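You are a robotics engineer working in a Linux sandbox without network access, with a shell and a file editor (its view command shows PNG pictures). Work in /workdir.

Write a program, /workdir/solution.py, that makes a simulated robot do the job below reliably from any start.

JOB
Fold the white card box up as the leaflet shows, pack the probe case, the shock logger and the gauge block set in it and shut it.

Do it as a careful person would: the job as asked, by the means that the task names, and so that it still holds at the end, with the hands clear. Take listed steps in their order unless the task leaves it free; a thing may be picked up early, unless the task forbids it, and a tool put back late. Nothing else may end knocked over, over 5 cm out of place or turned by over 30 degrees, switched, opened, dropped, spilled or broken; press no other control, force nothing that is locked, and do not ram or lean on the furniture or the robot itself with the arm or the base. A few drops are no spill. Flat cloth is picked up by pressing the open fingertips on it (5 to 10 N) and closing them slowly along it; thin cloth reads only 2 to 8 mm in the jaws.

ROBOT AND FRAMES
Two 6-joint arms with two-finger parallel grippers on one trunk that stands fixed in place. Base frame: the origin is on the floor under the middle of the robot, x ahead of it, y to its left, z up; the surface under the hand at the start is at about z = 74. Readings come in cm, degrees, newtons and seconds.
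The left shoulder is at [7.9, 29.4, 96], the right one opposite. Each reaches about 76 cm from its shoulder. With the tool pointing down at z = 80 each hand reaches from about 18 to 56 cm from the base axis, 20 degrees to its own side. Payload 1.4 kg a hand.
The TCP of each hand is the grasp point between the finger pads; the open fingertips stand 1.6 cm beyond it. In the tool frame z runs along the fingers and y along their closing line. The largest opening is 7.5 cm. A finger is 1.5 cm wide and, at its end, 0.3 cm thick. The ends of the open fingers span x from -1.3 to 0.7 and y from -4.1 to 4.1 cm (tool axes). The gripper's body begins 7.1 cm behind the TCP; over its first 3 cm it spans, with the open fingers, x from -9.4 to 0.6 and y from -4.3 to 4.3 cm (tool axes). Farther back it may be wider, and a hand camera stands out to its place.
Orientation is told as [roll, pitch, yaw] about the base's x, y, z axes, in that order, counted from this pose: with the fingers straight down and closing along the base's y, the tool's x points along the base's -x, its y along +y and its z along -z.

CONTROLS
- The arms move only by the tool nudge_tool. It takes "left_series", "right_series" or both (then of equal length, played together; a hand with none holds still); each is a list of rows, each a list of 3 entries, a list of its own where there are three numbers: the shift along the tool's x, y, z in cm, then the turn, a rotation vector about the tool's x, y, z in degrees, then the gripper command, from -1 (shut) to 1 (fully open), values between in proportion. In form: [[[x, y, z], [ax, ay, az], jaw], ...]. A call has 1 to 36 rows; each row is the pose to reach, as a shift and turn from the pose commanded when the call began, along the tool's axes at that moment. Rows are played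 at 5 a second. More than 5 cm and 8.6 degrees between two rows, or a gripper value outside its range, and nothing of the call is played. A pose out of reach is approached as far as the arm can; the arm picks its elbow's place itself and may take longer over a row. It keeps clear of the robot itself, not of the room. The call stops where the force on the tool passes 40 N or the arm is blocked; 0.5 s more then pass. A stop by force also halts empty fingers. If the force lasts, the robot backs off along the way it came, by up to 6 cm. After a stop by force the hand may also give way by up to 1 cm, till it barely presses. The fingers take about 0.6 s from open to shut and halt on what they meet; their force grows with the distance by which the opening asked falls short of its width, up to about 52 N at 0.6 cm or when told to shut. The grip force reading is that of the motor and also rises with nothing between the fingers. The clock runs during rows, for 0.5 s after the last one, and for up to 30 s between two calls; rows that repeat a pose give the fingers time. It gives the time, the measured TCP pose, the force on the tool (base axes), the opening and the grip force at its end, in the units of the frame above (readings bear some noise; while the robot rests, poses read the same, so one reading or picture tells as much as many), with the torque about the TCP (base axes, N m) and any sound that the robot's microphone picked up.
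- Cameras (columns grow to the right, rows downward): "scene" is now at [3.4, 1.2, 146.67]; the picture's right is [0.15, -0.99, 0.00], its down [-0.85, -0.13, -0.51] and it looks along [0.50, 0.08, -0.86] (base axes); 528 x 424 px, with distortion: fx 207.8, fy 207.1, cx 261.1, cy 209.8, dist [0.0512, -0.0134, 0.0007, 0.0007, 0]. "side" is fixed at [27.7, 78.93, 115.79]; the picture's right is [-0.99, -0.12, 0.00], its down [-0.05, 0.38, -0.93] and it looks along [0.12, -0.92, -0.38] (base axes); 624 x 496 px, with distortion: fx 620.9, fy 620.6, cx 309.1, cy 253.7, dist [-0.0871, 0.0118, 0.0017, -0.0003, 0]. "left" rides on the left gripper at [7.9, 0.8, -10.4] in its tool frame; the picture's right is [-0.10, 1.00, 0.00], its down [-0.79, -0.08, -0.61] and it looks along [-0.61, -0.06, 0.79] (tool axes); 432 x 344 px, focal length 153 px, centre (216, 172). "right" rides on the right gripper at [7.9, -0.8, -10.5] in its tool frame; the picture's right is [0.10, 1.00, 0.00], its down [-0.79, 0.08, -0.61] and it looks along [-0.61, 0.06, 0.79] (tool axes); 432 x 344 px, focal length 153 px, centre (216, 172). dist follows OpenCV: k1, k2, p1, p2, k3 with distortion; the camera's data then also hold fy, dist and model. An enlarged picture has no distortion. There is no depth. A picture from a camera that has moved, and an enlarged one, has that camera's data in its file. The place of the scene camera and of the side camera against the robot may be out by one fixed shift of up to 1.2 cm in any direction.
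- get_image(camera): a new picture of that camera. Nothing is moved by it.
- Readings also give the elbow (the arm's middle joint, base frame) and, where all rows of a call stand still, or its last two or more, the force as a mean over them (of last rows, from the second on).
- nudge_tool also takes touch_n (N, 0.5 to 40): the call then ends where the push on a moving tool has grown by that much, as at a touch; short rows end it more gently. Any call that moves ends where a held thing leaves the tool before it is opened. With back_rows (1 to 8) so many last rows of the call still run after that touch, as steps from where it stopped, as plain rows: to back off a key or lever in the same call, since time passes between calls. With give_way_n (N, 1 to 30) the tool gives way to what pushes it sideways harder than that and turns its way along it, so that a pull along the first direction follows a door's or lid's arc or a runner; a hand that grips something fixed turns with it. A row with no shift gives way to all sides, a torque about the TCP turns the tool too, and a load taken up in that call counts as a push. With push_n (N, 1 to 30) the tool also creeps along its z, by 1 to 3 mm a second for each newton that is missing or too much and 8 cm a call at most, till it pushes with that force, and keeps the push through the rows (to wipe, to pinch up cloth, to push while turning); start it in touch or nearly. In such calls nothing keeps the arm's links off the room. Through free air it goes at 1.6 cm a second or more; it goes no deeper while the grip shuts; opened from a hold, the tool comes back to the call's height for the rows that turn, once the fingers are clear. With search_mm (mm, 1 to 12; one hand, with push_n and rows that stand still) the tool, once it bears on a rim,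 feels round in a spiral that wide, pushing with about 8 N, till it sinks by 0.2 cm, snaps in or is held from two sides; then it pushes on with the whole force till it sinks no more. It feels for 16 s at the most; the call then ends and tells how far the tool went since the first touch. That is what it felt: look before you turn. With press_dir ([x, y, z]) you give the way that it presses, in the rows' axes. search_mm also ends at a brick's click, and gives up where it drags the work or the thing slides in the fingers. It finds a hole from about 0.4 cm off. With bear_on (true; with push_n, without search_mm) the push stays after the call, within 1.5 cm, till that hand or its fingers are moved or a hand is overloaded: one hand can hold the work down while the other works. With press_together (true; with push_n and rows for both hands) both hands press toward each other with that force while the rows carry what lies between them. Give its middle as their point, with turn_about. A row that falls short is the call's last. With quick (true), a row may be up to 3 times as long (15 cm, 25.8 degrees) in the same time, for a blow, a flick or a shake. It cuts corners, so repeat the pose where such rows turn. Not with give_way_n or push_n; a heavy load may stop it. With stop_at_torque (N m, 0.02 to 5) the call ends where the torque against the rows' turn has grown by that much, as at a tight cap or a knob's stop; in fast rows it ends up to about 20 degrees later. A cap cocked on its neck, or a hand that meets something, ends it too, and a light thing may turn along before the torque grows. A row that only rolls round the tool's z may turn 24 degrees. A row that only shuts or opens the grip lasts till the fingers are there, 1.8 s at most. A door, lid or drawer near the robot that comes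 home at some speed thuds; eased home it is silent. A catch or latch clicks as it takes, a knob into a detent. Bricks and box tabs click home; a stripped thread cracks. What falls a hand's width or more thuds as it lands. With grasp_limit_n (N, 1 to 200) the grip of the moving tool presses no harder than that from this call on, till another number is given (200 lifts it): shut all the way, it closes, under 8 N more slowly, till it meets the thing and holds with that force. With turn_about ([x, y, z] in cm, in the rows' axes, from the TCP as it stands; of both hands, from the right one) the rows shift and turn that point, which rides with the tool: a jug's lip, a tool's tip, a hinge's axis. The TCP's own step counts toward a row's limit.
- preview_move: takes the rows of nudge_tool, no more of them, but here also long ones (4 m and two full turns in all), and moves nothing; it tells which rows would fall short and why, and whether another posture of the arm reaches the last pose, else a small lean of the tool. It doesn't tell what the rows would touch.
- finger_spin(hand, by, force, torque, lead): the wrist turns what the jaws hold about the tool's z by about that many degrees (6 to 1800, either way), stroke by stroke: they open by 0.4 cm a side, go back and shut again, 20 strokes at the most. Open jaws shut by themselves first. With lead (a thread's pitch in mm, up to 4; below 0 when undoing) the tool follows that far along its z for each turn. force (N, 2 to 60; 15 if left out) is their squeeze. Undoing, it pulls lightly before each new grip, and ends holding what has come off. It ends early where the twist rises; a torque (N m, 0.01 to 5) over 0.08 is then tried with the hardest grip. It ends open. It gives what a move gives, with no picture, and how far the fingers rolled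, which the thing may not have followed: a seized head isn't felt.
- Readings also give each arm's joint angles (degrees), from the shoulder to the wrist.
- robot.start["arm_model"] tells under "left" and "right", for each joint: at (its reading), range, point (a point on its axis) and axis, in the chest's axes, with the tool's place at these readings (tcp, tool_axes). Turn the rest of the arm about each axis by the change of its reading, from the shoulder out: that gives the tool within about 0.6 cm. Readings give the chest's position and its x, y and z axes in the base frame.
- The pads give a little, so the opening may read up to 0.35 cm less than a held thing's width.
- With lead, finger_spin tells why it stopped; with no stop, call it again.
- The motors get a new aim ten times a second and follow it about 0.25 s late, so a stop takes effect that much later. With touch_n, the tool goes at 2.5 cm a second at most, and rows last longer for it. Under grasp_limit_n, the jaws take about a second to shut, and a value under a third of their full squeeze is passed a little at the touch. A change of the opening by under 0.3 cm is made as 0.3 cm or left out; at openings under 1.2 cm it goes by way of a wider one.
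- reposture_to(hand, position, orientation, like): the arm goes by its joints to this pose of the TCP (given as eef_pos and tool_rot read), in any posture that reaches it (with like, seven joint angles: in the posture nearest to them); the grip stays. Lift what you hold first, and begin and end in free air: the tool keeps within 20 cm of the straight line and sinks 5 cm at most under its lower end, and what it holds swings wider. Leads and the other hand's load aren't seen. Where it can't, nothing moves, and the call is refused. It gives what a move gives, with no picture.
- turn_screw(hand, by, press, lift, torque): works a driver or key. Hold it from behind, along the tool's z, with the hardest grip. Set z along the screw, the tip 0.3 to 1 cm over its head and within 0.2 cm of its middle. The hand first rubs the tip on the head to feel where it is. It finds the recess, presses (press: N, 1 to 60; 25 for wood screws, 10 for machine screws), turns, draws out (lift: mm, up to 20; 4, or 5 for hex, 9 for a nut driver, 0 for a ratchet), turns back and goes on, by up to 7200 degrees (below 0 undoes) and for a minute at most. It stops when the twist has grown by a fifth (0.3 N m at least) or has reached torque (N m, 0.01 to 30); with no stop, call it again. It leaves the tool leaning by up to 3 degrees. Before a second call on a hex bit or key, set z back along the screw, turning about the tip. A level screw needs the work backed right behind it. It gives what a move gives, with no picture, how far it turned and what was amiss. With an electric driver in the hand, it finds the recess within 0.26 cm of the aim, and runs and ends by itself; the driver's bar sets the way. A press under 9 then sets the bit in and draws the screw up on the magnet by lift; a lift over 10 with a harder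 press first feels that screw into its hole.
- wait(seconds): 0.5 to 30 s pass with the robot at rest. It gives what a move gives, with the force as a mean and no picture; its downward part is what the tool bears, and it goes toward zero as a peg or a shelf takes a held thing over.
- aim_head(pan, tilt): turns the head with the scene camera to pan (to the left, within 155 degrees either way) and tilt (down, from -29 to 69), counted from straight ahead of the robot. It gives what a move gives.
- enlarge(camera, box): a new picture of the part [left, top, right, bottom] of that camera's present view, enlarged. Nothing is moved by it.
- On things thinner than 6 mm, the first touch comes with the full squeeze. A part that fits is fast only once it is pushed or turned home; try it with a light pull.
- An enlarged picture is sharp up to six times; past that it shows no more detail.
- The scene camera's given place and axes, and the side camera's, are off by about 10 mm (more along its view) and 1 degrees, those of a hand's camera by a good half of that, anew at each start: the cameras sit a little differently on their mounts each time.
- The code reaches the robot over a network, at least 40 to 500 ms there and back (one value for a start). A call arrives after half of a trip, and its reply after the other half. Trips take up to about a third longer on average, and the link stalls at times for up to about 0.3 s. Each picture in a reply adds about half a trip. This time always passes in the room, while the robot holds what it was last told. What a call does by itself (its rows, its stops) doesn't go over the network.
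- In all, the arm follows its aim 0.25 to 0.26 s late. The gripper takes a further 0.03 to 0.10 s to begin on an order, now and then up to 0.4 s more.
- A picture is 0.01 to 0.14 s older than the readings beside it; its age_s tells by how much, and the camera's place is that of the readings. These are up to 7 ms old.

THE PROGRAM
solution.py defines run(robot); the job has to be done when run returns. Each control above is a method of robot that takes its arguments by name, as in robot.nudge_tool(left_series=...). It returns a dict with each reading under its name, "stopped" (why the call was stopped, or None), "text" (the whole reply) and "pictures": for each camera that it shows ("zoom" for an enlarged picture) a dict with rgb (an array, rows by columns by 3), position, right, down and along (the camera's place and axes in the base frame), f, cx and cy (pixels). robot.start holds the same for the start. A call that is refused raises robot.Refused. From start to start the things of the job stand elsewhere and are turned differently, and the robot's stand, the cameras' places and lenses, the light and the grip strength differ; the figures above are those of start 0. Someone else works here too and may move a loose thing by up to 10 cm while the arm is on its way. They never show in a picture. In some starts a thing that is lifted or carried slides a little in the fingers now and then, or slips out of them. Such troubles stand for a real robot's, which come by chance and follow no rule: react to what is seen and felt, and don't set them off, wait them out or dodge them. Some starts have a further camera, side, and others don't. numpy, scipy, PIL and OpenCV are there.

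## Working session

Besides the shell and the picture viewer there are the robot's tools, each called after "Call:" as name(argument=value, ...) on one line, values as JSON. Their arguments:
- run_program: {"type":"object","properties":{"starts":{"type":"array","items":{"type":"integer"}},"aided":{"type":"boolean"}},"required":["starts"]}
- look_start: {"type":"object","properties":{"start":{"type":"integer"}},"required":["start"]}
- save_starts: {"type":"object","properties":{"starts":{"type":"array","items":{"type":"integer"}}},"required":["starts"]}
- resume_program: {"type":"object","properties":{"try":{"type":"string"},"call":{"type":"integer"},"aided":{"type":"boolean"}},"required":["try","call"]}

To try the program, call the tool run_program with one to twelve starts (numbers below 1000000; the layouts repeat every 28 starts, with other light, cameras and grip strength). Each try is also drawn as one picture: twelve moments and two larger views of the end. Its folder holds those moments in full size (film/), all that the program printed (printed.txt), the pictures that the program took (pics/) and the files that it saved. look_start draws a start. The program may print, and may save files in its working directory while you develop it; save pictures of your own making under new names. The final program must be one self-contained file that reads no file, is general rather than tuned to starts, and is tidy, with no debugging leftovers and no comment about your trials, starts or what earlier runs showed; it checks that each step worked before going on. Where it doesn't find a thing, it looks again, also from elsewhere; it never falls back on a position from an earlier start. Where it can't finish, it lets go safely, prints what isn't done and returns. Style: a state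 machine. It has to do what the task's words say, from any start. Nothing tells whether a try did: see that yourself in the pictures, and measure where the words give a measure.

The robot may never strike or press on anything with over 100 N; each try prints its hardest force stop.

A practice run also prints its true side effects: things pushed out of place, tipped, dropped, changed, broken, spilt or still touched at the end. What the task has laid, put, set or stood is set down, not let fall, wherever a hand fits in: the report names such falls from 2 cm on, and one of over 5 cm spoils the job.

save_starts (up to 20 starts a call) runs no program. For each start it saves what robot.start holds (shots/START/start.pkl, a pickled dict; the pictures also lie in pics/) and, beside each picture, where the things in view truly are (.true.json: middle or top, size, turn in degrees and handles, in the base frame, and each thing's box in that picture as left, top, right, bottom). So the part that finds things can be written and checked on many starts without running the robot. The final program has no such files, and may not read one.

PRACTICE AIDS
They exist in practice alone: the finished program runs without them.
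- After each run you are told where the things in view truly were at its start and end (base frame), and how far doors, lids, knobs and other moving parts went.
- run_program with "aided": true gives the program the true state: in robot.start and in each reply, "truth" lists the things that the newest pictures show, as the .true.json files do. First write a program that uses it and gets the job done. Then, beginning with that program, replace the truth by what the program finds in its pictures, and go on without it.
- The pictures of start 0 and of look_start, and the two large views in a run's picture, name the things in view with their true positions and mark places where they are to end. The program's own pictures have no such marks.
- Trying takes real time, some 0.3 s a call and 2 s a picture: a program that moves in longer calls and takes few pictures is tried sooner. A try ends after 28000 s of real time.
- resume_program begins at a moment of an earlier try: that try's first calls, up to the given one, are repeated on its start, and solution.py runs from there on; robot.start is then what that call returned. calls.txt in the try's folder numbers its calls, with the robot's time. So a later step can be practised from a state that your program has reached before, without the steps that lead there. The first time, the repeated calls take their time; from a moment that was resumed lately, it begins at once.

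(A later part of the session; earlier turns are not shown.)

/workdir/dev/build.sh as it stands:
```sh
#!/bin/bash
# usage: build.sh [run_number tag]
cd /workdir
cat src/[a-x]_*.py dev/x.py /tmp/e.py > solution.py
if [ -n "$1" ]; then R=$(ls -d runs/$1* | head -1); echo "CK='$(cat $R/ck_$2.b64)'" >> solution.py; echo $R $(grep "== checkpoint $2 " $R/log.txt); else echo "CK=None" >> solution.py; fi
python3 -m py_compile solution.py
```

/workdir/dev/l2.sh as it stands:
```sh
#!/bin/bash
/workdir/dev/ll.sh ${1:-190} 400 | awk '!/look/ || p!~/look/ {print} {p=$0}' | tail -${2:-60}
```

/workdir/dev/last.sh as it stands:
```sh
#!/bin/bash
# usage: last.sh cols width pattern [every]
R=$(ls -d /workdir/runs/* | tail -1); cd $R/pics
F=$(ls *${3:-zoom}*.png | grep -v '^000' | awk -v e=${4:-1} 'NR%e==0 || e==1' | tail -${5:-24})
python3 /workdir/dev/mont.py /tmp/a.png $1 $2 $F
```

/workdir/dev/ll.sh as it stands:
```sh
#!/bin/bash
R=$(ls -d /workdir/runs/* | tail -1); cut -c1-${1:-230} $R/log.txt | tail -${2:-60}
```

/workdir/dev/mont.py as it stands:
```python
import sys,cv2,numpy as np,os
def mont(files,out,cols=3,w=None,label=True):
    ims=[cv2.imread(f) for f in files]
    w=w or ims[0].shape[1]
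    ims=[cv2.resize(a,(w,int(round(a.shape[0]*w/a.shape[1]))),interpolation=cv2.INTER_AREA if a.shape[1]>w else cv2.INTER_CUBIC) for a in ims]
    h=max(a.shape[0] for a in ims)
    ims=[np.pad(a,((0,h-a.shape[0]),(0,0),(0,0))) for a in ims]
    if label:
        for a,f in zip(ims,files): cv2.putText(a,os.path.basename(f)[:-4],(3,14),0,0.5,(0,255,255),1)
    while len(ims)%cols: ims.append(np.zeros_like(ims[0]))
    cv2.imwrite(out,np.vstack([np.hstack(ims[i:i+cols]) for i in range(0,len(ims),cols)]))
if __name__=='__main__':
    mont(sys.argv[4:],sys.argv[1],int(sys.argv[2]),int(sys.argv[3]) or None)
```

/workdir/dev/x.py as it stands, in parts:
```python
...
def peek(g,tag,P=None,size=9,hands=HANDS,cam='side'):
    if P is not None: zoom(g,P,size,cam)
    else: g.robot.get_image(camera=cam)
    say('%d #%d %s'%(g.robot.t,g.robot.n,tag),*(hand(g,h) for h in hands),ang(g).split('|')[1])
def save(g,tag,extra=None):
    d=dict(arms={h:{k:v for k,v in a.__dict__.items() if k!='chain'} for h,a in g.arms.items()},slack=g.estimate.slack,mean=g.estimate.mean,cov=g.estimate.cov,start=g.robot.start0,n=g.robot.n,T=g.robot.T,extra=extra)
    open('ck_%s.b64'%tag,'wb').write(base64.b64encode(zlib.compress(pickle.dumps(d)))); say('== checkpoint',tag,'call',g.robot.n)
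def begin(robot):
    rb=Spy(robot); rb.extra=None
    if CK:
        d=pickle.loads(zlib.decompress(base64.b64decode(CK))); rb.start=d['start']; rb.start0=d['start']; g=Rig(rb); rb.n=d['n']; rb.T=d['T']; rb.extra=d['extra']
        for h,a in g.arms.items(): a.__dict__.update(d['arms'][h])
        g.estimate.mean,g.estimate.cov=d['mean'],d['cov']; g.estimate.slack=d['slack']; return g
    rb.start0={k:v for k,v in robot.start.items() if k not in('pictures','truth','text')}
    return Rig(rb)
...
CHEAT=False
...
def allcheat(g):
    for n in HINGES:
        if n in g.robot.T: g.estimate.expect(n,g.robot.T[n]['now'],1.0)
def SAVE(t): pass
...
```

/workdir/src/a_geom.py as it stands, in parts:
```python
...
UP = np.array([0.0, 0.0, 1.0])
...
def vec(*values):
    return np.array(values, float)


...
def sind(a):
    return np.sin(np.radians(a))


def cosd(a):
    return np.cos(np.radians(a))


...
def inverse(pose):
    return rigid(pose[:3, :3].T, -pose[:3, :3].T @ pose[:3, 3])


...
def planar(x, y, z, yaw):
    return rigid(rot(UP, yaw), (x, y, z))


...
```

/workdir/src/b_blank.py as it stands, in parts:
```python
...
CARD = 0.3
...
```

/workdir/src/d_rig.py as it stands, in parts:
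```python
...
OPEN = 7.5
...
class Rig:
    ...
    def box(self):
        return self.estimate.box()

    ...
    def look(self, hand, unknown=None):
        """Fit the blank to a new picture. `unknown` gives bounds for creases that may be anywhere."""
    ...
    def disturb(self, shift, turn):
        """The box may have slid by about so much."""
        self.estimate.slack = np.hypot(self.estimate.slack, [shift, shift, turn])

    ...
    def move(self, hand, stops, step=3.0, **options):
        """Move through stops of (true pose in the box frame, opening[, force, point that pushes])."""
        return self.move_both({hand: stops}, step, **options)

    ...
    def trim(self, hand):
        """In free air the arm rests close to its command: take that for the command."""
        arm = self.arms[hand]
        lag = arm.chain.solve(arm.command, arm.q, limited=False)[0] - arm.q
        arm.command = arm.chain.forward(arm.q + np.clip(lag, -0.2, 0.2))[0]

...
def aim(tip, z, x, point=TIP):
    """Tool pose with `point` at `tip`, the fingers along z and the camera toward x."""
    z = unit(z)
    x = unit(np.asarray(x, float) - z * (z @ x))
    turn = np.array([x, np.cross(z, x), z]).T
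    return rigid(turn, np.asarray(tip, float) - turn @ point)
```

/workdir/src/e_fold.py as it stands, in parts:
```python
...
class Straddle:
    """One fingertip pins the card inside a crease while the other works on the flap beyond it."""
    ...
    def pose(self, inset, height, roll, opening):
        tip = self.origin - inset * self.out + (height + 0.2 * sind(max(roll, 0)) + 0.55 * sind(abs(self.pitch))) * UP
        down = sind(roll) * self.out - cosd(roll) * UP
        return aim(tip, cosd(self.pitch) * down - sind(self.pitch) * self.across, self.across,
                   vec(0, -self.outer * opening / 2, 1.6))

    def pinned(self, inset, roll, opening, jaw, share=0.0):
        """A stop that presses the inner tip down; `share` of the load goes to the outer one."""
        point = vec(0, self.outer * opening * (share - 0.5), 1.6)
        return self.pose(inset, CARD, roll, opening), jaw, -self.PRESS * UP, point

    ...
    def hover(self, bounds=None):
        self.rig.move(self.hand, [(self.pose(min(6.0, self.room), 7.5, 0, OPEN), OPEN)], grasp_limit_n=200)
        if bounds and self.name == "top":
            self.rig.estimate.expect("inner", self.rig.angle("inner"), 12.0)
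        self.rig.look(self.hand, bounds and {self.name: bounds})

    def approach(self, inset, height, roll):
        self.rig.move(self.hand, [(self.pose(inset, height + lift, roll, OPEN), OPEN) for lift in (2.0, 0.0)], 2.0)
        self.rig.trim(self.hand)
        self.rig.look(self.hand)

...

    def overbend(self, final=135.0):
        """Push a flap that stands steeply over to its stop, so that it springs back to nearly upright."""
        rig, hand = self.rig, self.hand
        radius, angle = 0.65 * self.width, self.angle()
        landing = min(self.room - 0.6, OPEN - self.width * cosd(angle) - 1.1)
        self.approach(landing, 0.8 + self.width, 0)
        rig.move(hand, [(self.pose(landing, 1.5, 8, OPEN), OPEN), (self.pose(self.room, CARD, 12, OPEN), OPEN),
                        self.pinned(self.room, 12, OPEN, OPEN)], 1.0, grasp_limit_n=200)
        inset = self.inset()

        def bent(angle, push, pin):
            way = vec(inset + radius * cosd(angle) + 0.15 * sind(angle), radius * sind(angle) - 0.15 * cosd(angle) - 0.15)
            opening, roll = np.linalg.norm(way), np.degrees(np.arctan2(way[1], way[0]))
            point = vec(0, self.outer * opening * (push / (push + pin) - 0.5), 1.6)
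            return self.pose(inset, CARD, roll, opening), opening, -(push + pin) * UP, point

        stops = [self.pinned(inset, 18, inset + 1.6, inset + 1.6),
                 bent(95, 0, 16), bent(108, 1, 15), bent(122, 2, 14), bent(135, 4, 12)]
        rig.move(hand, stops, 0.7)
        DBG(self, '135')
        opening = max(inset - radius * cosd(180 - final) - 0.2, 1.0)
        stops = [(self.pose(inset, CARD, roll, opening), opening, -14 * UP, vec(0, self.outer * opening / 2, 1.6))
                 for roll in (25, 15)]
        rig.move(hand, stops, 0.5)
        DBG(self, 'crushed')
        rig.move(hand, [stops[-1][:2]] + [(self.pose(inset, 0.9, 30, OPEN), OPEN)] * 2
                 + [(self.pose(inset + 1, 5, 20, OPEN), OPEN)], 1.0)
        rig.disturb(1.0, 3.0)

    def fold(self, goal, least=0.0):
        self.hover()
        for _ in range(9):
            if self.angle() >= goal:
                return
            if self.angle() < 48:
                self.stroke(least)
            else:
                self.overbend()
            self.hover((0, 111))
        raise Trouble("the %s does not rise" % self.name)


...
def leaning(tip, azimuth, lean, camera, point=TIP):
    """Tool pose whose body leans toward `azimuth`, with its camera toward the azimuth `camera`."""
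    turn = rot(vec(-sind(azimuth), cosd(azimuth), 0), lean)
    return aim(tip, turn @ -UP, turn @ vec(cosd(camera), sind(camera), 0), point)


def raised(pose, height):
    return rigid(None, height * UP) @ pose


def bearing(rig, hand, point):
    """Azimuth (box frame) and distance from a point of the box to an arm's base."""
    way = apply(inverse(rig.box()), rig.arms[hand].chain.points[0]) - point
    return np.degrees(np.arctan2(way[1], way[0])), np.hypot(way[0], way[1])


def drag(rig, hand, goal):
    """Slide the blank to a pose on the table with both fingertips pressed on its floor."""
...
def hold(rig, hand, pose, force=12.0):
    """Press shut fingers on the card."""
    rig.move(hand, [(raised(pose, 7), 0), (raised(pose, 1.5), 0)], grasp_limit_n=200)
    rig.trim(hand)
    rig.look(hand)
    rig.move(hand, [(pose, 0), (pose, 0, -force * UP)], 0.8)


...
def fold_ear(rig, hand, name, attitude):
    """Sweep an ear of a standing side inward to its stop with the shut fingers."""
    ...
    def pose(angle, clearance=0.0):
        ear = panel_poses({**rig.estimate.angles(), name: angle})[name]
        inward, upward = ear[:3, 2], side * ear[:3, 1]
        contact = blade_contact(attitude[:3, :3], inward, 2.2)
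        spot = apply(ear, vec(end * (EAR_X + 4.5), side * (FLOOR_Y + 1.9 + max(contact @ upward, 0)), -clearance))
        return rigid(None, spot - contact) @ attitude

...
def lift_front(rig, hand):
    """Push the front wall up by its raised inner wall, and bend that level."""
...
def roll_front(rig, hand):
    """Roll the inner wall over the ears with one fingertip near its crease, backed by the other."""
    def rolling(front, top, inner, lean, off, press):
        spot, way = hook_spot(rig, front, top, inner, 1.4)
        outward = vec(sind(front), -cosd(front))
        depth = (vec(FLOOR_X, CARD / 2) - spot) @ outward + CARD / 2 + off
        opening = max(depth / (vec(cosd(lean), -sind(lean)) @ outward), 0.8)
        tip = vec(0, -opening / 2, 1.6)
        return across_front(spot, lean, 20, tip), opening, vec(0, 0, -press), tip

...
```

```bash
cd /workdir; cut -c1-170 runs/034_start0/log.txt | grep -E "fe" | head -14; echo; cut -c1-170 runs/036_start0/log.txt | grep -B1 -A2 -E "s[+-]=13" | head -16; cut -c1-170 runs/039_start0/log.txt | grep -A2 "fe+=142"
```

```text
294 #146 look l m0.68/125 box 40.9 -15.4 y89 t0 (+0.0 +0.0 +1)| T=20(0) I=0(23) s+=65(69) fe+=70 s-=66(74) fe-=73
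300 #150 60 [13.5  0.   5.5] l tips [14.4  0.4  4.3] [14.4  0.4  4.3] w0.0 g37 F[4 1 0]  F=14(0) T=41(0) I=8(23) s+=65(69) fe+=70 s-=66(74) fe-=73
303 #152 90 [9.1 0.  6.5] l tips [10.9  0.6  4.9] [10.9  0.6  4.9] w0.0 g37 F[6 5 1]  F=56(0) T=27(0) I=2(23) s+=64(69) fe+=71 s-=66(74) fe-=73
306 #154 105 [7.5 0.  5.7] l tips [13.   0.7  3.3] [8.  0.5 5.5] w5.5 g0 F[3 1 7]  F=89(0) T=25(0) I=1(23) s+=63(69) fe+=96(71) s-=66(74) fe-=96(71)
308 #156 120 [6.6 0.  4.8] l tips [12.2  0.6  3.2] [7.1 0.5 5.3] w5.5 g0 F[ 4  3 10]  F=100(0) T=26(0) I=1(23) s+=64(69) fe+=114(71) s-=66(74) fe-=117(71)
310 #158 135 [6.3 0.  3.8] l tips [11.1  0.6  3.6] [6.8 0.5 5.1] w4.5 g1 F[ 1  3 14]  F=103(0) T=31(0) I=1(23) s+=61(69) fe+=124(71) s-=62(74) fe-=127(71)
312 #160 150 [6.3 0.  2.9] l tips [9.5 0.4 4.4] [6.6 0.3 5. ] w3.0 g1 F[ 1  4 14]  F=107(0) T=31(0) I=1(23) s+=58(69) fe+=132(71) s-=60(74) fe-=137(71)
314 #162 165 [6.7 0.  2.4] l tips [8.5 0.3 4.9] [6.6 0.3 5.1] w1.9 g1 F[ 1  4 12]  F=107(0) T=31(0) I=1(23) s+=56(69) fe+=128(71) s-=59(74) fe-=135(71)
316 #164 180 [7.3 0.  2.2] l tips [7.3 0.3 5.1] [6.3 0.3 5.2] w1.0 g0 F[3 4 9]  F=108(0) T=30(0) I=1(23) s+=54(69) fe+=129(71) s-=59(74) fe-=137(71)
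319 #166 shut l tips [5.9 0.2 4.9] [5.9 0.2 4.9] w0.0 g40 F[-1  2 13]  F=113(0) T=30(0) I=1(23) s+=53(69) fe+=145(71) s-=56(74) fe-=150(71)
322 #168 free l tips [9.9 0.4 8.2] [6.9 0.3 8.1] w3.0 g0 F[ 1  0 -1]  F=90(0) T=22(0) I=1(23) s+=53(69) fe+=98(71) s-=57(74) fe-=98(71)

196 #103 135 r tips [-1.   7.7  2.8] [-1.   4.9  0.5] w3.6 g0 F[ 0  4 14]  s+=125(69) s-=72
199 #105 F14 r tips [-1.   7.9  1.7] [-1.1  5.4  0.5] w2.8 g2 F[ 2  0 12]  s+=135(69) s-=72
201 #107 F14 r tips [-1.2  8.4  1.3] [-1.2  5.8  0.4] w2.8 g3 F[ 1  0 13]  s+=134(69) s-=72
204 #109 F20 r tips [-1.3  8.8  0.8] [-1.3  6.2  0.3] w2.6 g4 F[ 2  0 20]  s+=134(69) s-=72
210 #112 look r m0.87/111 box 42.7 -14.3 y89 t0 (-0.3 +0.5 -1)| s+=79 s-=72
213 #114 look r m0.96/106 box 42.7 -14.3 y89 t0 (+0.1 +0.7 +0)| s+=79 s-=72
--
222 #119 135 r tips [-1.6 -4.5 -0.1] [-1.6 -7.3  2.1] w3.6 g0 F[ 0  3 19]  s+=79 s-=123(73)
225 #121 F14 r tips [-1.5 -4.8 -0.1] [-1.5 -7.3  1.1] w2.8 g2 F[ 0  0 12]  s+=79 s-=133(73)
227 #123 F14 r tips [-1.5 -5.  -0.1] [-1.5 -7.7  0.7] w2.8 g3 F[-2  3 13]  s+=79 s-=134(73)
230 #125 F20 r tips [-1.4 -5.4 -0.2] [-1.4 -7.9  0.3] w2.5 g3 F[-1  0 18]  s+=79 s-=134(73)
237 #128 look r m0.90/104 box 40.9 -14.4 y90 t0 (+0.0 +0.7 +0)| s+=79 s-=79
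== checkpoint sides call 128
252 #136 front ear+ l tips [5.3 6.8 2.3] [5.3 6.8 2.3] w0.0 g38 F[1 0 1]  s+=77 fe+=142(0) s-=79
256 #138 look l m0.82/227 box 40.9 -14.4 y90 t0 (+0.1 +0.5 +0)| s+=76(79) fe+=77(0) s-=79
259 #140 look l m0.74/65 box 40.9 -14.4 y90 t0 (+0.1 +0.5 +0)| s+=76(79) fe+=77(0) s-=79
```

```bash
cd /workdir
sed -i "s/rb.extra=d\['extra'\]/rb.extra=d.get('extra')/" dev/x.py
python3 - <<'E'
s=open('src/e_fold.py').read()
i=s.index("    def overbend"); j=s.index("    def fold(self")
s=s[:i]+'''    def overbend(self, crush=22.0):
        """Push a flap that stands steeply over and press it hard, so that it springs back to upright."""
        rig, hand = self.rig, self.hand
        radius, angle = self.width - 1.2, self.angle()
        landing = min(self.room - 0.6, OPEN - self.width * cosd(angle) - 1.1)
        self.approach(landing, 0.8 + self.width, 0)
        rig.move(hand, [(self.pose(landing, 1.5, 8, OPEN), OPEN), (self.pose(self.room, CARD, 12, OPEN), OPEN),
                        self.pinned(self.room, 12, OPEN, OPEN)], 1.0, grasp_limit_n=200)
        inset = self.inset()

        def spot(angle):
            return vec(radius * cosd(angle) + 0.15 * sind(angle), radius * sind(angle) - 0.15 * cosd(angle) - 0.15)

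        def bent(angle, push, pin):
            way = spot(angle) + (inset, 0)
            opening, roll = np.linalg.norm(way), np.degrees(np.arctan2(way[1], way[0]))
            point = vec(0, self.outer * opening * (push / (push + pin) - 0.5), 1.6)
            return self.pose(inset, CARD, roll, opening), opening, -(push + pin) * UP, point

        def pressed(angle, roll, opening, force):
            reach, height = spot(angle) - opening * vec(cosd(roll), sind(roll))
            return (self.pose(-reach, height + CARD - 0.2 * sind(roll), roll, opening), opening,
                    -force * (UP + 0.27 * self.out), vec(0, self.outer * opening / 2, 1.6))

        stops = [self.pinned(inset, 18, inset + 1.6, inset + 1.6),
                 bent(95, 0, 16), bent(108, 1, 15), bent(122, 2, 14), bent(135, 5, 9)]
        rig.move(hand, stops, 0.7)
        DBG(self, '135')
        opening = stops[-1][1]
        for stop in (pressed(138, 30, opening, 12), pressed(140, 18, opening, 15), pressed(145, 15, opening, 19), pressed(148, 15, opening, crush)):
            rig.move(hand, [stop] * 2, 0.6)
            DBG(self, 'crushed')
        rig.move(hand, [pressed(135, 15, opening, 0), pressed(110, 15, opening + 1.5, 0), pressed(80, 15, OPEN, 0),
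                        (self.pose(inset, 8, 10, OPEN), OPEN)], 1.0)
        rig.disturb(1.0, 3.0)

'''+s[j:]
open('src/e_fold.py','w').write(s)
E
cat > /tmp/e.py <<'E'
def run(robot):
    global DBG,CHEAT,SAVE
    g=begin(robot); rb=g.robot; CHEAT=True; allcheat(g); SAVE=lambda t,x=None: save(g,t,x)
    DBG=lambda s,t: peek(g,t,vec(0,8*s.out[1],3),8,['right'])
    for n in ('side+','side-'):
        s=Straddle(g,'right',n,-2,4.9,[-1,0,0]); s.hover(); s.overbend(); s.hover((0,111))
    save(g,'sides')
E
dev/build.sh 036 sides
```

```text
runs/036_start0 == checkpoint sides call 128
```

Call:
resume_program(try="036_start0", call=128, aided=true)

```text
start 0: the program ran to its end; ended at 290 s after 37 calls; force stops 2, the hardest at 41 N; side effects: none; picture: runs/057_start0/film.png
truly, at the start (base frame, cm): white card box middle [39.1, -13.5, 74.1], turned 180.0 degrees; probe case middle [40.9, 23.1, 75.4], turned -91.0 degrees; white card box inside top [39.1, -13.7, 74.3], turned 180.0 degrees; shock logger middle [33.2, 22.9, 75.4], turned -84.0 degrees; gauge block set middle [48.6, 23.4, 75.3], turned -86.0 degrees; white card box right front ear middle [27.6, -2.6, 74.1], turned to -0.0 degrees (shut 90.0, open 0.0); white card box right side middle [27.5, -13.4, 74.1], turned to 0.0 degrees (shut 90.0, open 0.0); white card box front wall middle [39.2, -2.9, 74.1], turned to -0.0 degrees (shut 90.0, open 0.0); white card box wall top middle [39.2, -0.1, 74.1], turned to -0.0 degrees (shut 90.0, open 0.0); goods tray middle [40.9, 23.1, 74.5], turned -88.0 degrees; white card box inner wall middle [39.2, 2.7, 74.1], turned to 0.0 degrees (shut 90.0, open 0.0); white card box right back ear middle [27.4, -24.0, 74.1], turned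 to 0.0 degrees (shut 90.0, open 0.0); white card box back wall middle [39.0, -24.1, 74.1], turned to -0.0 degrees (shut 90.0, open 0.0); white card box left front ear middle [50.8, -2.8, 74.1], turned to -0.0 degrees (shut 90.0, open 0.0); white card box left side middle [50.7, -13.6, 74.1], turned to 0.0 degrees (shut 90.0, open 0.0); white card box right lid wing middle [28.3, -34.4, 74.1], turned to 0.0 degrees (shut 90.0, open 0.0)
truly, at the end (base frame, cm): white card box middle [39.7, -14.8, 74.1], turned -180.0 degrees; probe case middle [40.9, 23.1, 75.4], turned -91.0 degrees; white card box inside top [39.7, -15.0, 74.3], turned -180.0 degrees; shock logger middle [33.2, 22.9, 75.4], turned -84.0 degrees; gauge block set middle [48.6, 23.4, 75.3], turned -86.0 degrees; white card box left side middle [49.3, -14.7, 76.6], turned to 79.0 degrees (shut 90.0, open 0.0); white card box left back ear middle [49.4, -25.3, 76.6], turned to -0.2 degrees (shut 90.0, open 0.0); white card box left front ear middle [49.2, -4.0, 76.6], turned to -0.2 degrees (shut 90.0, open 0.0); white card box back wall middle [39.7, -25.5, 74.2], turned to 0.0 degrees (shut 90.0, open 0.0); leaflet middle [70.9, -15.2, 87.3], turned -106.0 degrees; white card box front wall middle [39.6, -4.2, 74.2], turned to 0.0 degrees (shut 90.0, open 0.0); white card box left lid wing middle [50.4, -35.8, 74.2], turned to 0.4 degrees (shut 90.0, open 0.0); white card box wall top middle [39.5, -1.4, 74.2], turned to -0.0 degrees (shut 90.0, open 0.0); white card box right side middle [30.0, -14.9, 76.6], turned to 78.7 degrees (shut 90.0, open 0.0); white card box lid middle [39.8, -35.6, 74.2], turned to -0.0 degrees (shut 90.0, open 0.0); white card box inner wall middle [39.5, 1.3, 74.2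], turned to -0.0 degrees (shut 90.0, open 0.0)
truly, parts that move: white card box right front ear turns from 90 (shut) to 0 (open) degrees: -0 at the start, -0.8 to -0 on the way, -0.7 at the end; white card box right side turns from 90 (shut) to 0 (open) degrees: 0 at the start, 0 to 134.6 on the way, 78.7 at the end; white card box front wall turns from 90 (shut) to 0 (open) degrees: -0 at the start, -0 to 0.4 on the way, 0 at the end; white card box wall top turns from 90 (shut) to 0 (open) degrees: -0 at the start, -0.1 to -0 on the way, -0 at the end; white card box inner wall turns from 90 (shut) to 0 (open) degrees: 0 at the start, 0 to 0 on the way, -0 at the end; white card box right back ear turns from 90 (shut) to 0 (open) degrees: 0 at the start, -0.8 to 0.1 on the way, -0.7 at the end; white card box back wall turns from 90 (shut) to 0 (open) degrees: -0 at the start, -0 to 0.5 on the way, 0 at the end; white card box left front ear turns from 90 (shut) to 0 (open) degrees: -0 at the start, -0.2 to 0.4 on the way, -0.2 at the end
```

```bash
cd /workdir; dev/l2.sh 170 50; dev/last.sh 5 280 zoom 1 10
```

```text
239 #130 look r m0.93/113 box 40.9 -14.4 y90 t0 (+0.2 +0.7 +0)| s+=79 s-=79
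   >> right hand out of reach, approached as far as the arm can: row 13 (row 13: joint 4 at its end (1 is at the shoulder); short by 0.4 cm and 1.0 degrees) / stopped in 
248 #136 135 r tips [-1.1  8.7  3.8] [-1.3  5.9  1.3] w3.7 g1 F[ 1 -2  3]  s+=109(79) s-=79
   >> right hand out of reach, approached as far as the arm can: row 1 (row 1: joint 4 at its end (1 is at the shoulder); short by 0.6 cm and 2.0 degrees)
250 #138 crushed r tips [-1.1  8.7  3.8] [-1.3  5.9  1.3] w3.7 g1 F[1 1 2]  s+=109(79) s-=79
   >> right hand out of reach, approached as far as the arm can: row 1 (row 1: joint 4 at its end (1 is at the shoulder); short by 0.5 cm and 2.0 degrees)
252 #140 crushed r tips [-1.1  8.7  3.8] [-1.3  5.9  1.3] w3.7 g1 F[0 2 2]  s+=109(79) s-=79
   >> right hand out of reach, approached as far as the arm can: row 1 (row 1: joint 4 at its end (1 is at the shoulder); short by 0.4 cm and 2.0 degrees)
253 #142 crushed r tips [-1.1  8.6  3.8] [-1.3  5.9  1.3] w3.7 g1 F[0 2 1]  s+=109(79) s-=79
   >> right hand out of reach, approached as far as the arm can: row 1 (row 1: joint 4 at its end (1 is at the shoulder); short by 0.5 cm and 2.0 degrees)
255 #144 crushed r tips [-1.1  8.6  3.8] [-1.3  5.9  1.3] w3.7 g1 F[-1  2  3]  s+=110(79) s-=79
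260 #147 look r m0.76/129 box 44.2 -14.8 y88 t0 (+0.4 +0.8 +0)| s+=79(91) s-=78
273 #154 135 r tips [-1.  -4.7  0.2] [-1.  -7.3  2.8] w3.7 g0 F[-1 -3 11]  s+=79 s-=124(78)
276 #156 crushed r tips [-1.1 -4.7  0.1] [-1.1 -7.8  2. ] w3.7 g0 F[ 0 -3 10]  s+=79 s-=118(78)
279 #158 crushed r tips [-1.1 -4.7  0.1] [-1.1 -8.2  1.2] w3.7 g0 F[ 0 -3 11]  s+=79 s-=114(78)
281 #160 crushed r tips [-1.2 -4.3 -0.1] [-1.2 -8.   0.9] w3.8 g0 F[ 1 -5 15]  s+=79 s-=115(78)
   >> stopped in row 5 (right hand): the arm was blocked (hand on something outside); the commanded pose is now the measured one
284 #162 crushed r tips [-1.1 -7.2  0.6] [ -1.  -10.8   1.7] w3.7 g1 F[0 0 0]  s+=79 s-=89(78)
289 #165 look r m0.93/171 box 39.7 -14.8 y90 t0 (+0.4 +0.7 +1)| s+=79 s-=79
== checkpoint sides call 165
```

View /tmp/a.png

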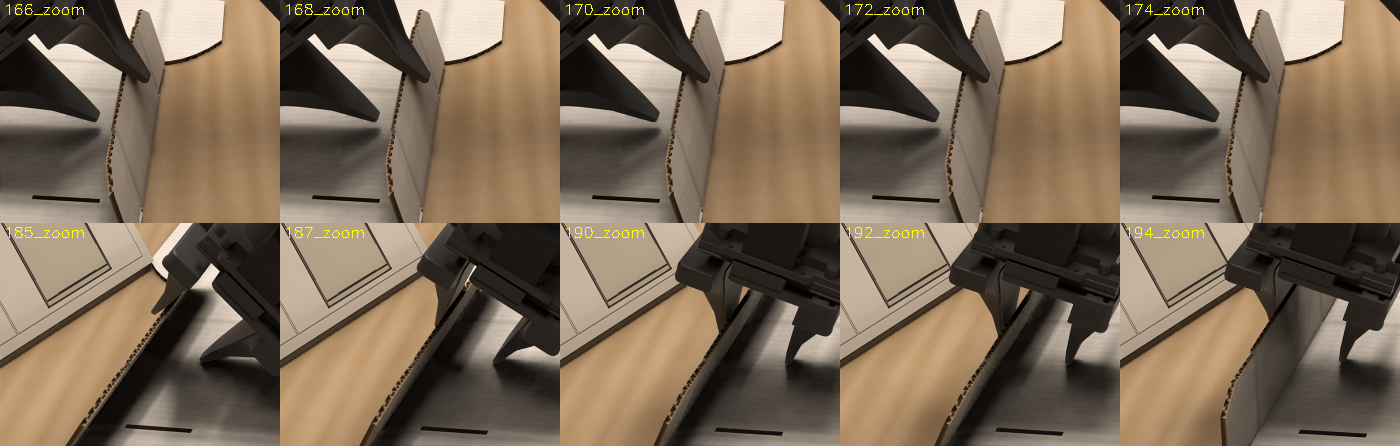

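```bash
cd /workdir; python3 - <<'E'
s=open('src/e_fold.py').read()
i=s.index("    def overbend"); j=s.index("    def fold(self")
s=s[:i]+'''    def overbend(self, crush=21.0):
        """Push a flap that stands steeply over and press it hard, so that it springs back to upright."""
        rig, hand = self.rig, self.hand
        radius, first = self.width - 1.0, self.angle()

        def pushing(angle, force=0.0, slant=0.0, off=0.0):
            roll = np.interp(angle, (80, 125), (0, 12))
            reach, height = (radius * vec(cosd(angle), sind(angle)) + (off + CARD / 2) * vec(sind(angle), -cosd(angle))
                             - OPEN * vec(cosd(roll), sind(roll)))
            return (self.pose(-reach, height + CARD / 2 - 0.2 * sind(roll), roll, OPEN), OPEN,
                    -force * (cosd(slant) * UP + sind(slant) * self.out), vec(0, self.outer * OPEN / 2, 1.6))

        start = pushing(first, off=1.2)[0]
        rig.move(hand, [(raised(start, 4), OPEN), (raised(start, 2), OPEN)], 2.0, grasp_limit_n=200)
        rig.trim(hand)
        rig.look(hand)
        rig.move(hand, [(start, OPEN)] + [pushing(angle, 3 * (angle - first) / (135 - first), 180 - angle)
                                          for angle in np.linspace(first, 135, 6)], 0.7)
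        DBG(self, '135')
        for stop in (pushing(137, 8, 35), pushing(140, 13, 30), pushing(143, 17, 27), pushing(146, crush, 25)):
            rig.move(hand, [stop] * 2, 0.6)
            DBG(self, 'crushed')
        rig.move(hand, [pushing(135), pushing(120), pushing(100), pushing(80), (raised(pushing(70)[0], 4), OPEN)], 1.0)
        rig.disturb(0.5, 1.5)

'''+s[j:]
open('src/e_fold.py','w').write(s)
E
cat > /tmp/e.py <<'E'
def run(robot):
    global DBG,CHEAT,SAVE
    g=begin(robot); rb=g.robot; CHEAT=True; allcheat(g); SAVE=lambda t,x=None: save(g,t,x)
    DBG=lambda s,t: peek(g,t,vec(0,8*s.out[1],3),8,['right'])
    s=Straddle(g,'right','side+',-3,4.9,[-1,0,0]); s.hover()
    hold(g,'left',leaning(vec(16,0,CARD),20,25,20),14)
    for n in ('side+','side-'):
        s=Straddle(g,'right',n,-3,4.9,[-1,0,0]); s.hover(); s.overbend(); s.hover((0,111))
    save(g,'sides')
E
dev/build.sh 036 sides
```

```text
runs/036_start0 == checkpoint sides call 128
```

Call:
resume_program(try="036_start0", call=128, aided=true)

```text
start 0: the program ran to its end; ended at 298 s after 40 calls; force stops 0; side effects: cal box inner is still touched; picture: runs/058_start0/film.png
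truly, at the start (base frame, cm): white card box middle [39.1, -13.5, 74.1], turned 180.0 degrees; probe case middle [40.9, 23.1, 75.4], turned -91.0 degrees; white card box inside top [39.1, -13.7, 74.3], turned 180.0 degrees; shock logger middle [33.2, 22.9, 75.4], turned -84.0 degrees; gauge block set middle [48.6, 23.4, 75.3], turned -86.0 degrees; white card box right front ear middle [27.6, -2.6, 74.1], turned to -0.0 degrees (shut 90.0, open 0.0); white card box right side middle [27.5, -13.4, 74.1], turned to 0.0 degrees (shut 90.0, open 0.0); white card box front wall middle [39.2, -2.9, 74.1], turned to -0.0 degrees (shut 90.0, open 0.0); white card box wall top middle [39.2, -0.1, 74.1], turned to -0.0 degrees (shut 90.0, open 0.0); goods tray middle [40.9, 23.1, 74.5], turned -88.0 degrees; white card box inner wall middle [39.2, 2.7, 74.1], turned to 0.0 degrees (shut 90.0, open 0.0); white card box right back ear middle [27.4, -24.0, 74.1], turned to 0.0 degrees (shut 90.0, open 0.0); white card box back wall middle [39.0, -24.1, 74.1], turned to -0.0 degrees (shut 90.0, open 0.0); white card box left front ear middle [50.8, -2.8, 74.1], turned to -0.0 degrees (shut 90.0, open 0.0); white card box left side middle [50.7, -13.6, 74.1], turned to 0.0 degrees (shut 90.0, open 0.0); white card box right lid wing middle [28.3, -34.4, 74.1], turned to 0.0 degrees (shut 90.0, open 0.0)
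truly, at the end (base frame, cm): white card box middle [40.8, -14.5, 74.2], turned 179.0 degrees; probe case middle [40.9, 23.1, 75.4], turned -91.0 degrees; white card box inside top [40.8, -14.7, 74.3], turned 179.0 degrees; shock logger middle [33.2, 22.9, 75.4], turned -84.0 degrees; gauge block set middle [48.6, 23.4, 75.3], turned -86.0 degrees; white card box inner wall middle [41.0, 1.7, 74.1], turned to 0.2 degrees (shut 90.0, open 0.0); white card box wall top middle [41.0, -1.1, 74.1], turned to -0.2 degrees (shut 90.0, open 0.0); white card box front wall middle [40.9, -3.9, 74.2], turned to -0.0 degrees (shut 90.0, open 0.0); white card box left side middle [50.1, -14.6, 76.6], turned to 86.8 degrees (shut 90.0, open 0.0); white card box left back ear middle [50.6, -25.1, 76.6], turned to -11.4 degrees (shut 90.0, open 0.0); white card box right front ear middle [31.2, -3.7, 76.6], turned to -7.4 degrees (shut 90.0, open 0.0); white card box left front ear middle [50.8, -3.9, 76.6], turned to -11.3 degrees (shut 90.0, open 0.0); white card box back wall middle [40.7, -25.1, 74.2], turned to -0.2 degrees (shut 90.0, open 0.0); white card box right side middle [31.5, -14.4, 76.6], turned to 85.7 degrees (shut 90.0, open 0.0); goods tray middle [40.9, 23.1, 74.5], turned -88.0 degrees; white card box right back ear middle [31.0, -25.0, 76.6], turned to -7.6 degrees (shut 90.0, open 0.0)
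truly, parts that move: white card box right front ear turns from 90 (shut) to 0 (open) degrees: -0 at the start, -20 to -0 on the way, -7.4 at the end; white card box right side turns from 90 (shut) to 0 (open) degrees: 0 at the start, 0 to 145.6 on the way, 85.7 at the end; white card box front wall turns from 90 (shut) to 0 (open) degrees: -0 at the start, -0 to 0.1 on the way, -0 at the end; white card box wall top turns from 90 (shut) to 0 (open) degrees: -0 at the start, -0.2 to -0 on the way, -0.2 at the end; white card box inner wall turns from 90 (shut) to 0 (open) degrees: 0 at the start, 0 to 0.2 on the way, 0.2 at the end; white card box right back ear turns from 90 (shut) to 0 (open) degrees: 0 at the start, -20.3 to 0 on the way, -7.6 at the end; white card box back wall turns from 90 (shut) to 0 (open) degrees: -0 at the start, -0.2 to 0.1 on the way, -0.2 at the end; white card box left front ear turns from 90 (shut) to 0 (open) degrees: -0 at the start, -23.6 to -0 on the way, -11.3 at the end
```

```bash
cd /workdir; dev/l2.sh 190 50; dev/last.sh 5 280 zoom 1 10
```

```text
239 #130 look r m0.92/108 box 40.9 -14.4 y90 t0 (+0.2 +0.7 +0)| s+=79 s-=79
255 #140 135 r tips [-2.7  6.5  3.1] [-2.7 -0.8  1.5] w7.5 g1 F[-2  6  3]  s+=130(79) s-=79
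257 #142 crushed r tips [-2.6  6.1  2.8] [-2.6 -1.2  1.2] w7.5 g0 F[0 5 5]  s+=137(79) fe+=-3 be+=-3 s-=79
260 #144 crushed r tips [-2.6  6.   2.6] [-2.6 -1.4  1. ] w7.5 g0 F[-1  6  7]  s+=140(79) fe+=-7(-1) be+=-8(-1) s-=79
262 #146 crushed r tips [-2.6  5.8  2.5] [-2.6 -1.5  0.9] w7.5 g0 F[ 1  5 10]  s+=143(79) fe+=-13(-1) be+=-14(-1) s-=79
264 #148 crushed r tips [-2.6  5.6  2.3] [-2.6 -1.7  0.7] w7.5 g0 F[-1  7 13]  s+=146(79) fe+=-20(-1) be+=-20(-1) s-=79
270 #151 look r m0.85/115 box 40.9 -14.5 y90 t0 (+0.2 +0.5 +0)| s+=86(96) fe+=-7(-1) be+=-8(-1) s-=79
279 #157 135 r tips [-2.7  0.2  1.2] [-2.6 -7.1  2.8] w7.5 g0 F[-1 -5  2]  s+=86 fe+=-7 be+=-8 s-=126(79)
282 #159 crushed r tips [-2.7  0.9  0.8] [-2.7 -6.4  2.3] w7.5 g1 F[-1 -2  6]  s+=86 fe+=-7 be+=-8 s-=136(79)
285 #161 crushed r tips [-2.8  1.1  0.5] [-2.7 -6.2  2. ] w7.5 g0 F[ 0 -2 10]  s+=86 fe+=-7 be+=-8 s-=140(79) fe-=-8(0) be-=-8(0)
287 #163 crushed r tips [-2.9  1.6  0.2] [-2.8 -5.7  1.6] w7.5 g1 F[ 0 -3 14]  s+=86 fe+=-7 be+=-8 s-=144(79) fe-=-16(0) be-=-16(0)
290 #165 crushed r tips [-2.9  1.8  0. ] [-2.8 -5.6  1.5] w7.5 g0 F[ 0 -5 19]  s+=86 fe+=-7 be+=-8 s-=147(79) fe-=-24(0) be-=-24(0)
297 #168 look r m0.93/130 box 40.8 -14.5 y89 t0 (+0.4 +0.6 +1)| s+=86 fe+=-7 be+=-8 s-=87 fe-=-11(0) be-=-11(0)
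== checkpoint sides call 168
```

View /tmp/a.png

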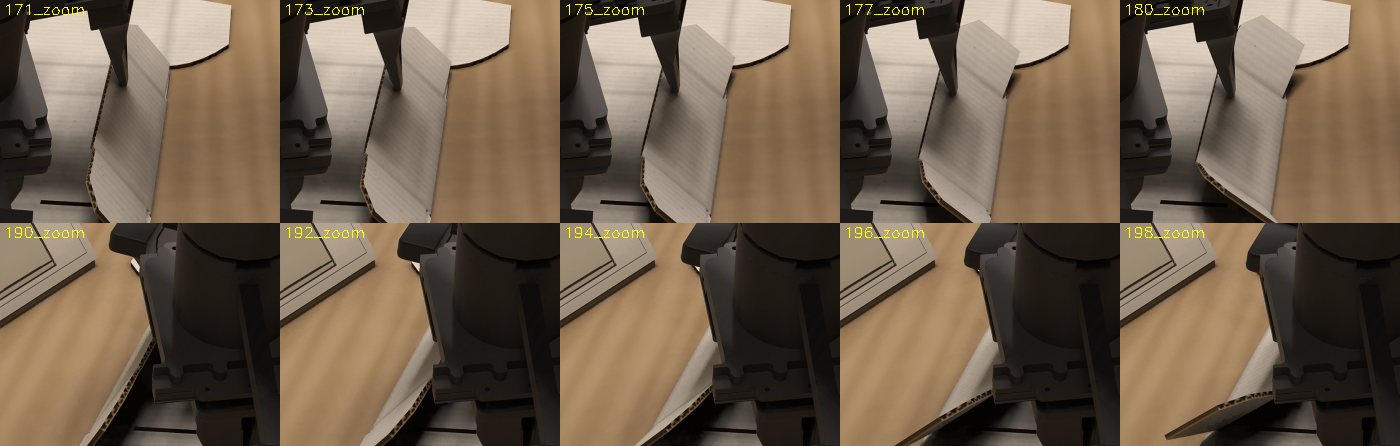

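```bash
cd /workdir
sed -i 's/roll = np.interp(angle, (80, 125), (0, 12))/roll = np.interp(angle, (80, 125), (0, 8))/; s/pushing(146, crush, 25)/pushing(148, crush, 25)/; s/spot, way = hook_spot(rig, front, top, inner, 1.4)/spot, way = hook_spot(rig, front, top, inner, 2.0)/' src/e_fold.py
cat > /tmp/e.py <<'E'
def run(robot):
    global DBG,CHEAT,SAVE
    g=begin(robot); rb=g.robot; CHEAT=True; allcheat(g); SAVE=lambda t,x=None: save(g,t,x)
    DBG=lambda s,t: peek(g,t,None,8,['left'])
    p=leaning(vec(16,0,CARD),20,25,20)
    g.move('left',[(p,0),(raised(p,12),0)])
    hold(g,'right',leaning(vec(-6,0,CARD),180,30,120))
    fold_ear(g,'left','front ear+',leaning(vec(0,0,0),25,38,25))
    az=bearing(g,'left',vec(8,-9,0))[0]
    fold_ear(g,'left','front ear-',leaning(vec(0,0,0),az,38,az))
    g.move('left',[(inverse(g.box())@aim([26,30,95],[0,0,-1],[-1,0,0]),0)])
    p=leaning(vec(-6,0,CARD),180,30,120); g.move('right',[(p,0),(raised(p,9),0)])
    save(g,'ears')
    DBG=lambda s,t: peek(g,t,None,11,['right'])
    Straddle(g,'right','top',1.5,5.23,[0,1,0],pitch=10,room=3.8).fold(24,3.8)
    drag(g,'right',planar(40,-11.5,74,90))
    hold(g,'right',leaning(vec(-5,0,CARD),180,48,120),18)
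    save(g,'hold')
    DBG=lambda s,t: peek(g,t,vec(10,0,4),12,['left'])
    lift_front(g,'left')
    save(g,'lifted')
    roll_front(g,'left')
    save(g,'front')
E
dev/build.sh 058 sides
```

```text
runs/058_start0 == checkpoint sides call 168
```

Call:
resume_program(try="058_start0", call=168, aided=true)

```text
start 0: the program ran to its end; ended at 493 s after 110 calls; force stops 0; side effects: cal box is still touched; picture: runs/059_start0/film.png
truly, at the start (base frame, cm): white card box middle [39.1, -13.5, 74.1], turned 180.0 degrees; probe case middle [40.9, 23.1, 75.4], turned -91.0 degrees; white card box inside top [39.1, -13.7, 74.3], turned 180.0 degrees; shock logger middle [33.2, 22.9, 75.4], turned -84.0 degrees; gauge block set middle [48.6, 23.4, 75.3], turned -86.0 degrees; white card box right front ear middle [27.6, -2.6, 74.1], turned to -0.0 degrees (shut 90.0, open 0.0); white card box right side middle [27.5, -13.4, 74.1], turned to 0.0 degrees (shut 90.0, open 0.0); white card box front wall middle [39.2, -2.9, 74.1], turned to -0.0 degrees (shut 90.0, open 0.0); white card box wall top middle [39.2, -0.1, 74.1], turned to -0.0 degrees (shut 90.0, open 0.0); goods tray middle [40.9, 23.1, 74.5], turned -88.0 degrees; white card box inner wall middle [39.2, 2.7, 74.1], turned to 0.0 degrees (shut 90.0, open 0.0); white card box right back ear middle [27.4, -24.0, 74.1], turned to 0.0 degrees (shut 90.0, open 0.0); white card box back wall middle [39.0, -24.1, 74.1], turned to -0.0 degrees (shut 90.0, open 0.0); white card box left front ear middle [50.8, -2.8, 74.1], turned to -0.0 degrees (shut 90.0, open 0.0); white card box left side middle [50.7, -13.6, 74.1], turned to 0.0 degrees (shut 90.0, open 0.0); white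 card box right lid wing middle [28.3, -34.4, 74.1], turned to 0.0 degrees (shut 90.0, open 0.0)
truly, at the end (base frame, cm): white card box middle [39.8, -13.0, 74.1], turned -180.0 degrees; probe case middle [40.9, 23.1, 75.4], turned -91.0 degrees; white card box inside top [39.8, -13.1, 74.3], turned -180.0 degrees; shock logger middle [33.2, 22.9, 75.4], turned -84.0 degrees; gauge block set middle [48.6, 23.4, 75.3], turned -86.0 degrees; white card box back wall middle [39.8, -23.6, 74.1], turned to 0.1 degrees (shut 90.0, open 0.0); white card box inner wall middle [39.7, -1.9, 81.0], turned to 38.8 degrees (shut 90.0, open 0.0); white card box wall top middle [39.7, -1.6, 78.3], turned to 8.8 degrees (shut 90.0, open 0.0); white card box right front ear middle [33.0, -4.6, 77.1], turned to 79.6 degrees (shut 90.0, open 0.0); white card box front wall middle [39.7, -3.3, 76.1], turned to 52.3 degrees (shut 90.0, open 0.0); white card box left back ear middle [49.9, -23.5, 76.5], turned to -10.9 degrees (shut 90.0, open 0.0); white card box right back ear middle [29.9, -23.6, 76.5], turned to -7.5 degrees (shut 90.0, open 0.0); white card box left side middle [49.4, -12.9, 76.6], turned to 79.4 degrees (shut 90.0, open 0.0); white card box right side middle [30.2, -13.0, 76.6], turned to 79.7 degrees (shut 90.0, open 0.0); white card box left front ear middle [46.5, -4.6, 77.1], turned to 79.4 degrees (shut 90.0, open 0.0); white card box lid middle [39.8, -33.7, 74.2], turned to -0.1 degrees (shut 90.0, open 0.0)
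truly, parts that move: white card box right front ear turns from 90 (shut) to 0 (open) degrees: -0 at the start, -20 to 138.5 on the way, 79.6 at the end; white card box right side turns from 90 (shut) to 0 (open) degrees: 0 at the start, 0 to 145.6 on the way, 79.7 at the end; white card box front wall turns from 90 (shut) to 0 (open) degrees: -0 at the start, -0.5 to 93.4 on the way, 52.3 at the end; white card box wall top turns from 90 (shut) to 0 (open) degrees: -0 at the start, -0.4 to 19.4 on the way, 8.8 at the end; white card box inner wall turns from 90 (shut) to 0 (open) degrees: 0 at the start, 0 to 70.1 on the way, 38.8 at the end; white card box right back ear turns from 90 (shut) to 0 (open) degrees: 0 at the start, -20.3 to 0 on the way, -7.5 at the end; white card box back wall turns from 90 (shut) to 0 (open) degrees: -0 at the start, -0.2 to 0.2 on the way, 0.1 at the end; white card box left front ear turns from 90 (shut) to 0 (open) degrees: -0 at the start, -23.6 to 110.5 on the way, 79.4 at the end
```

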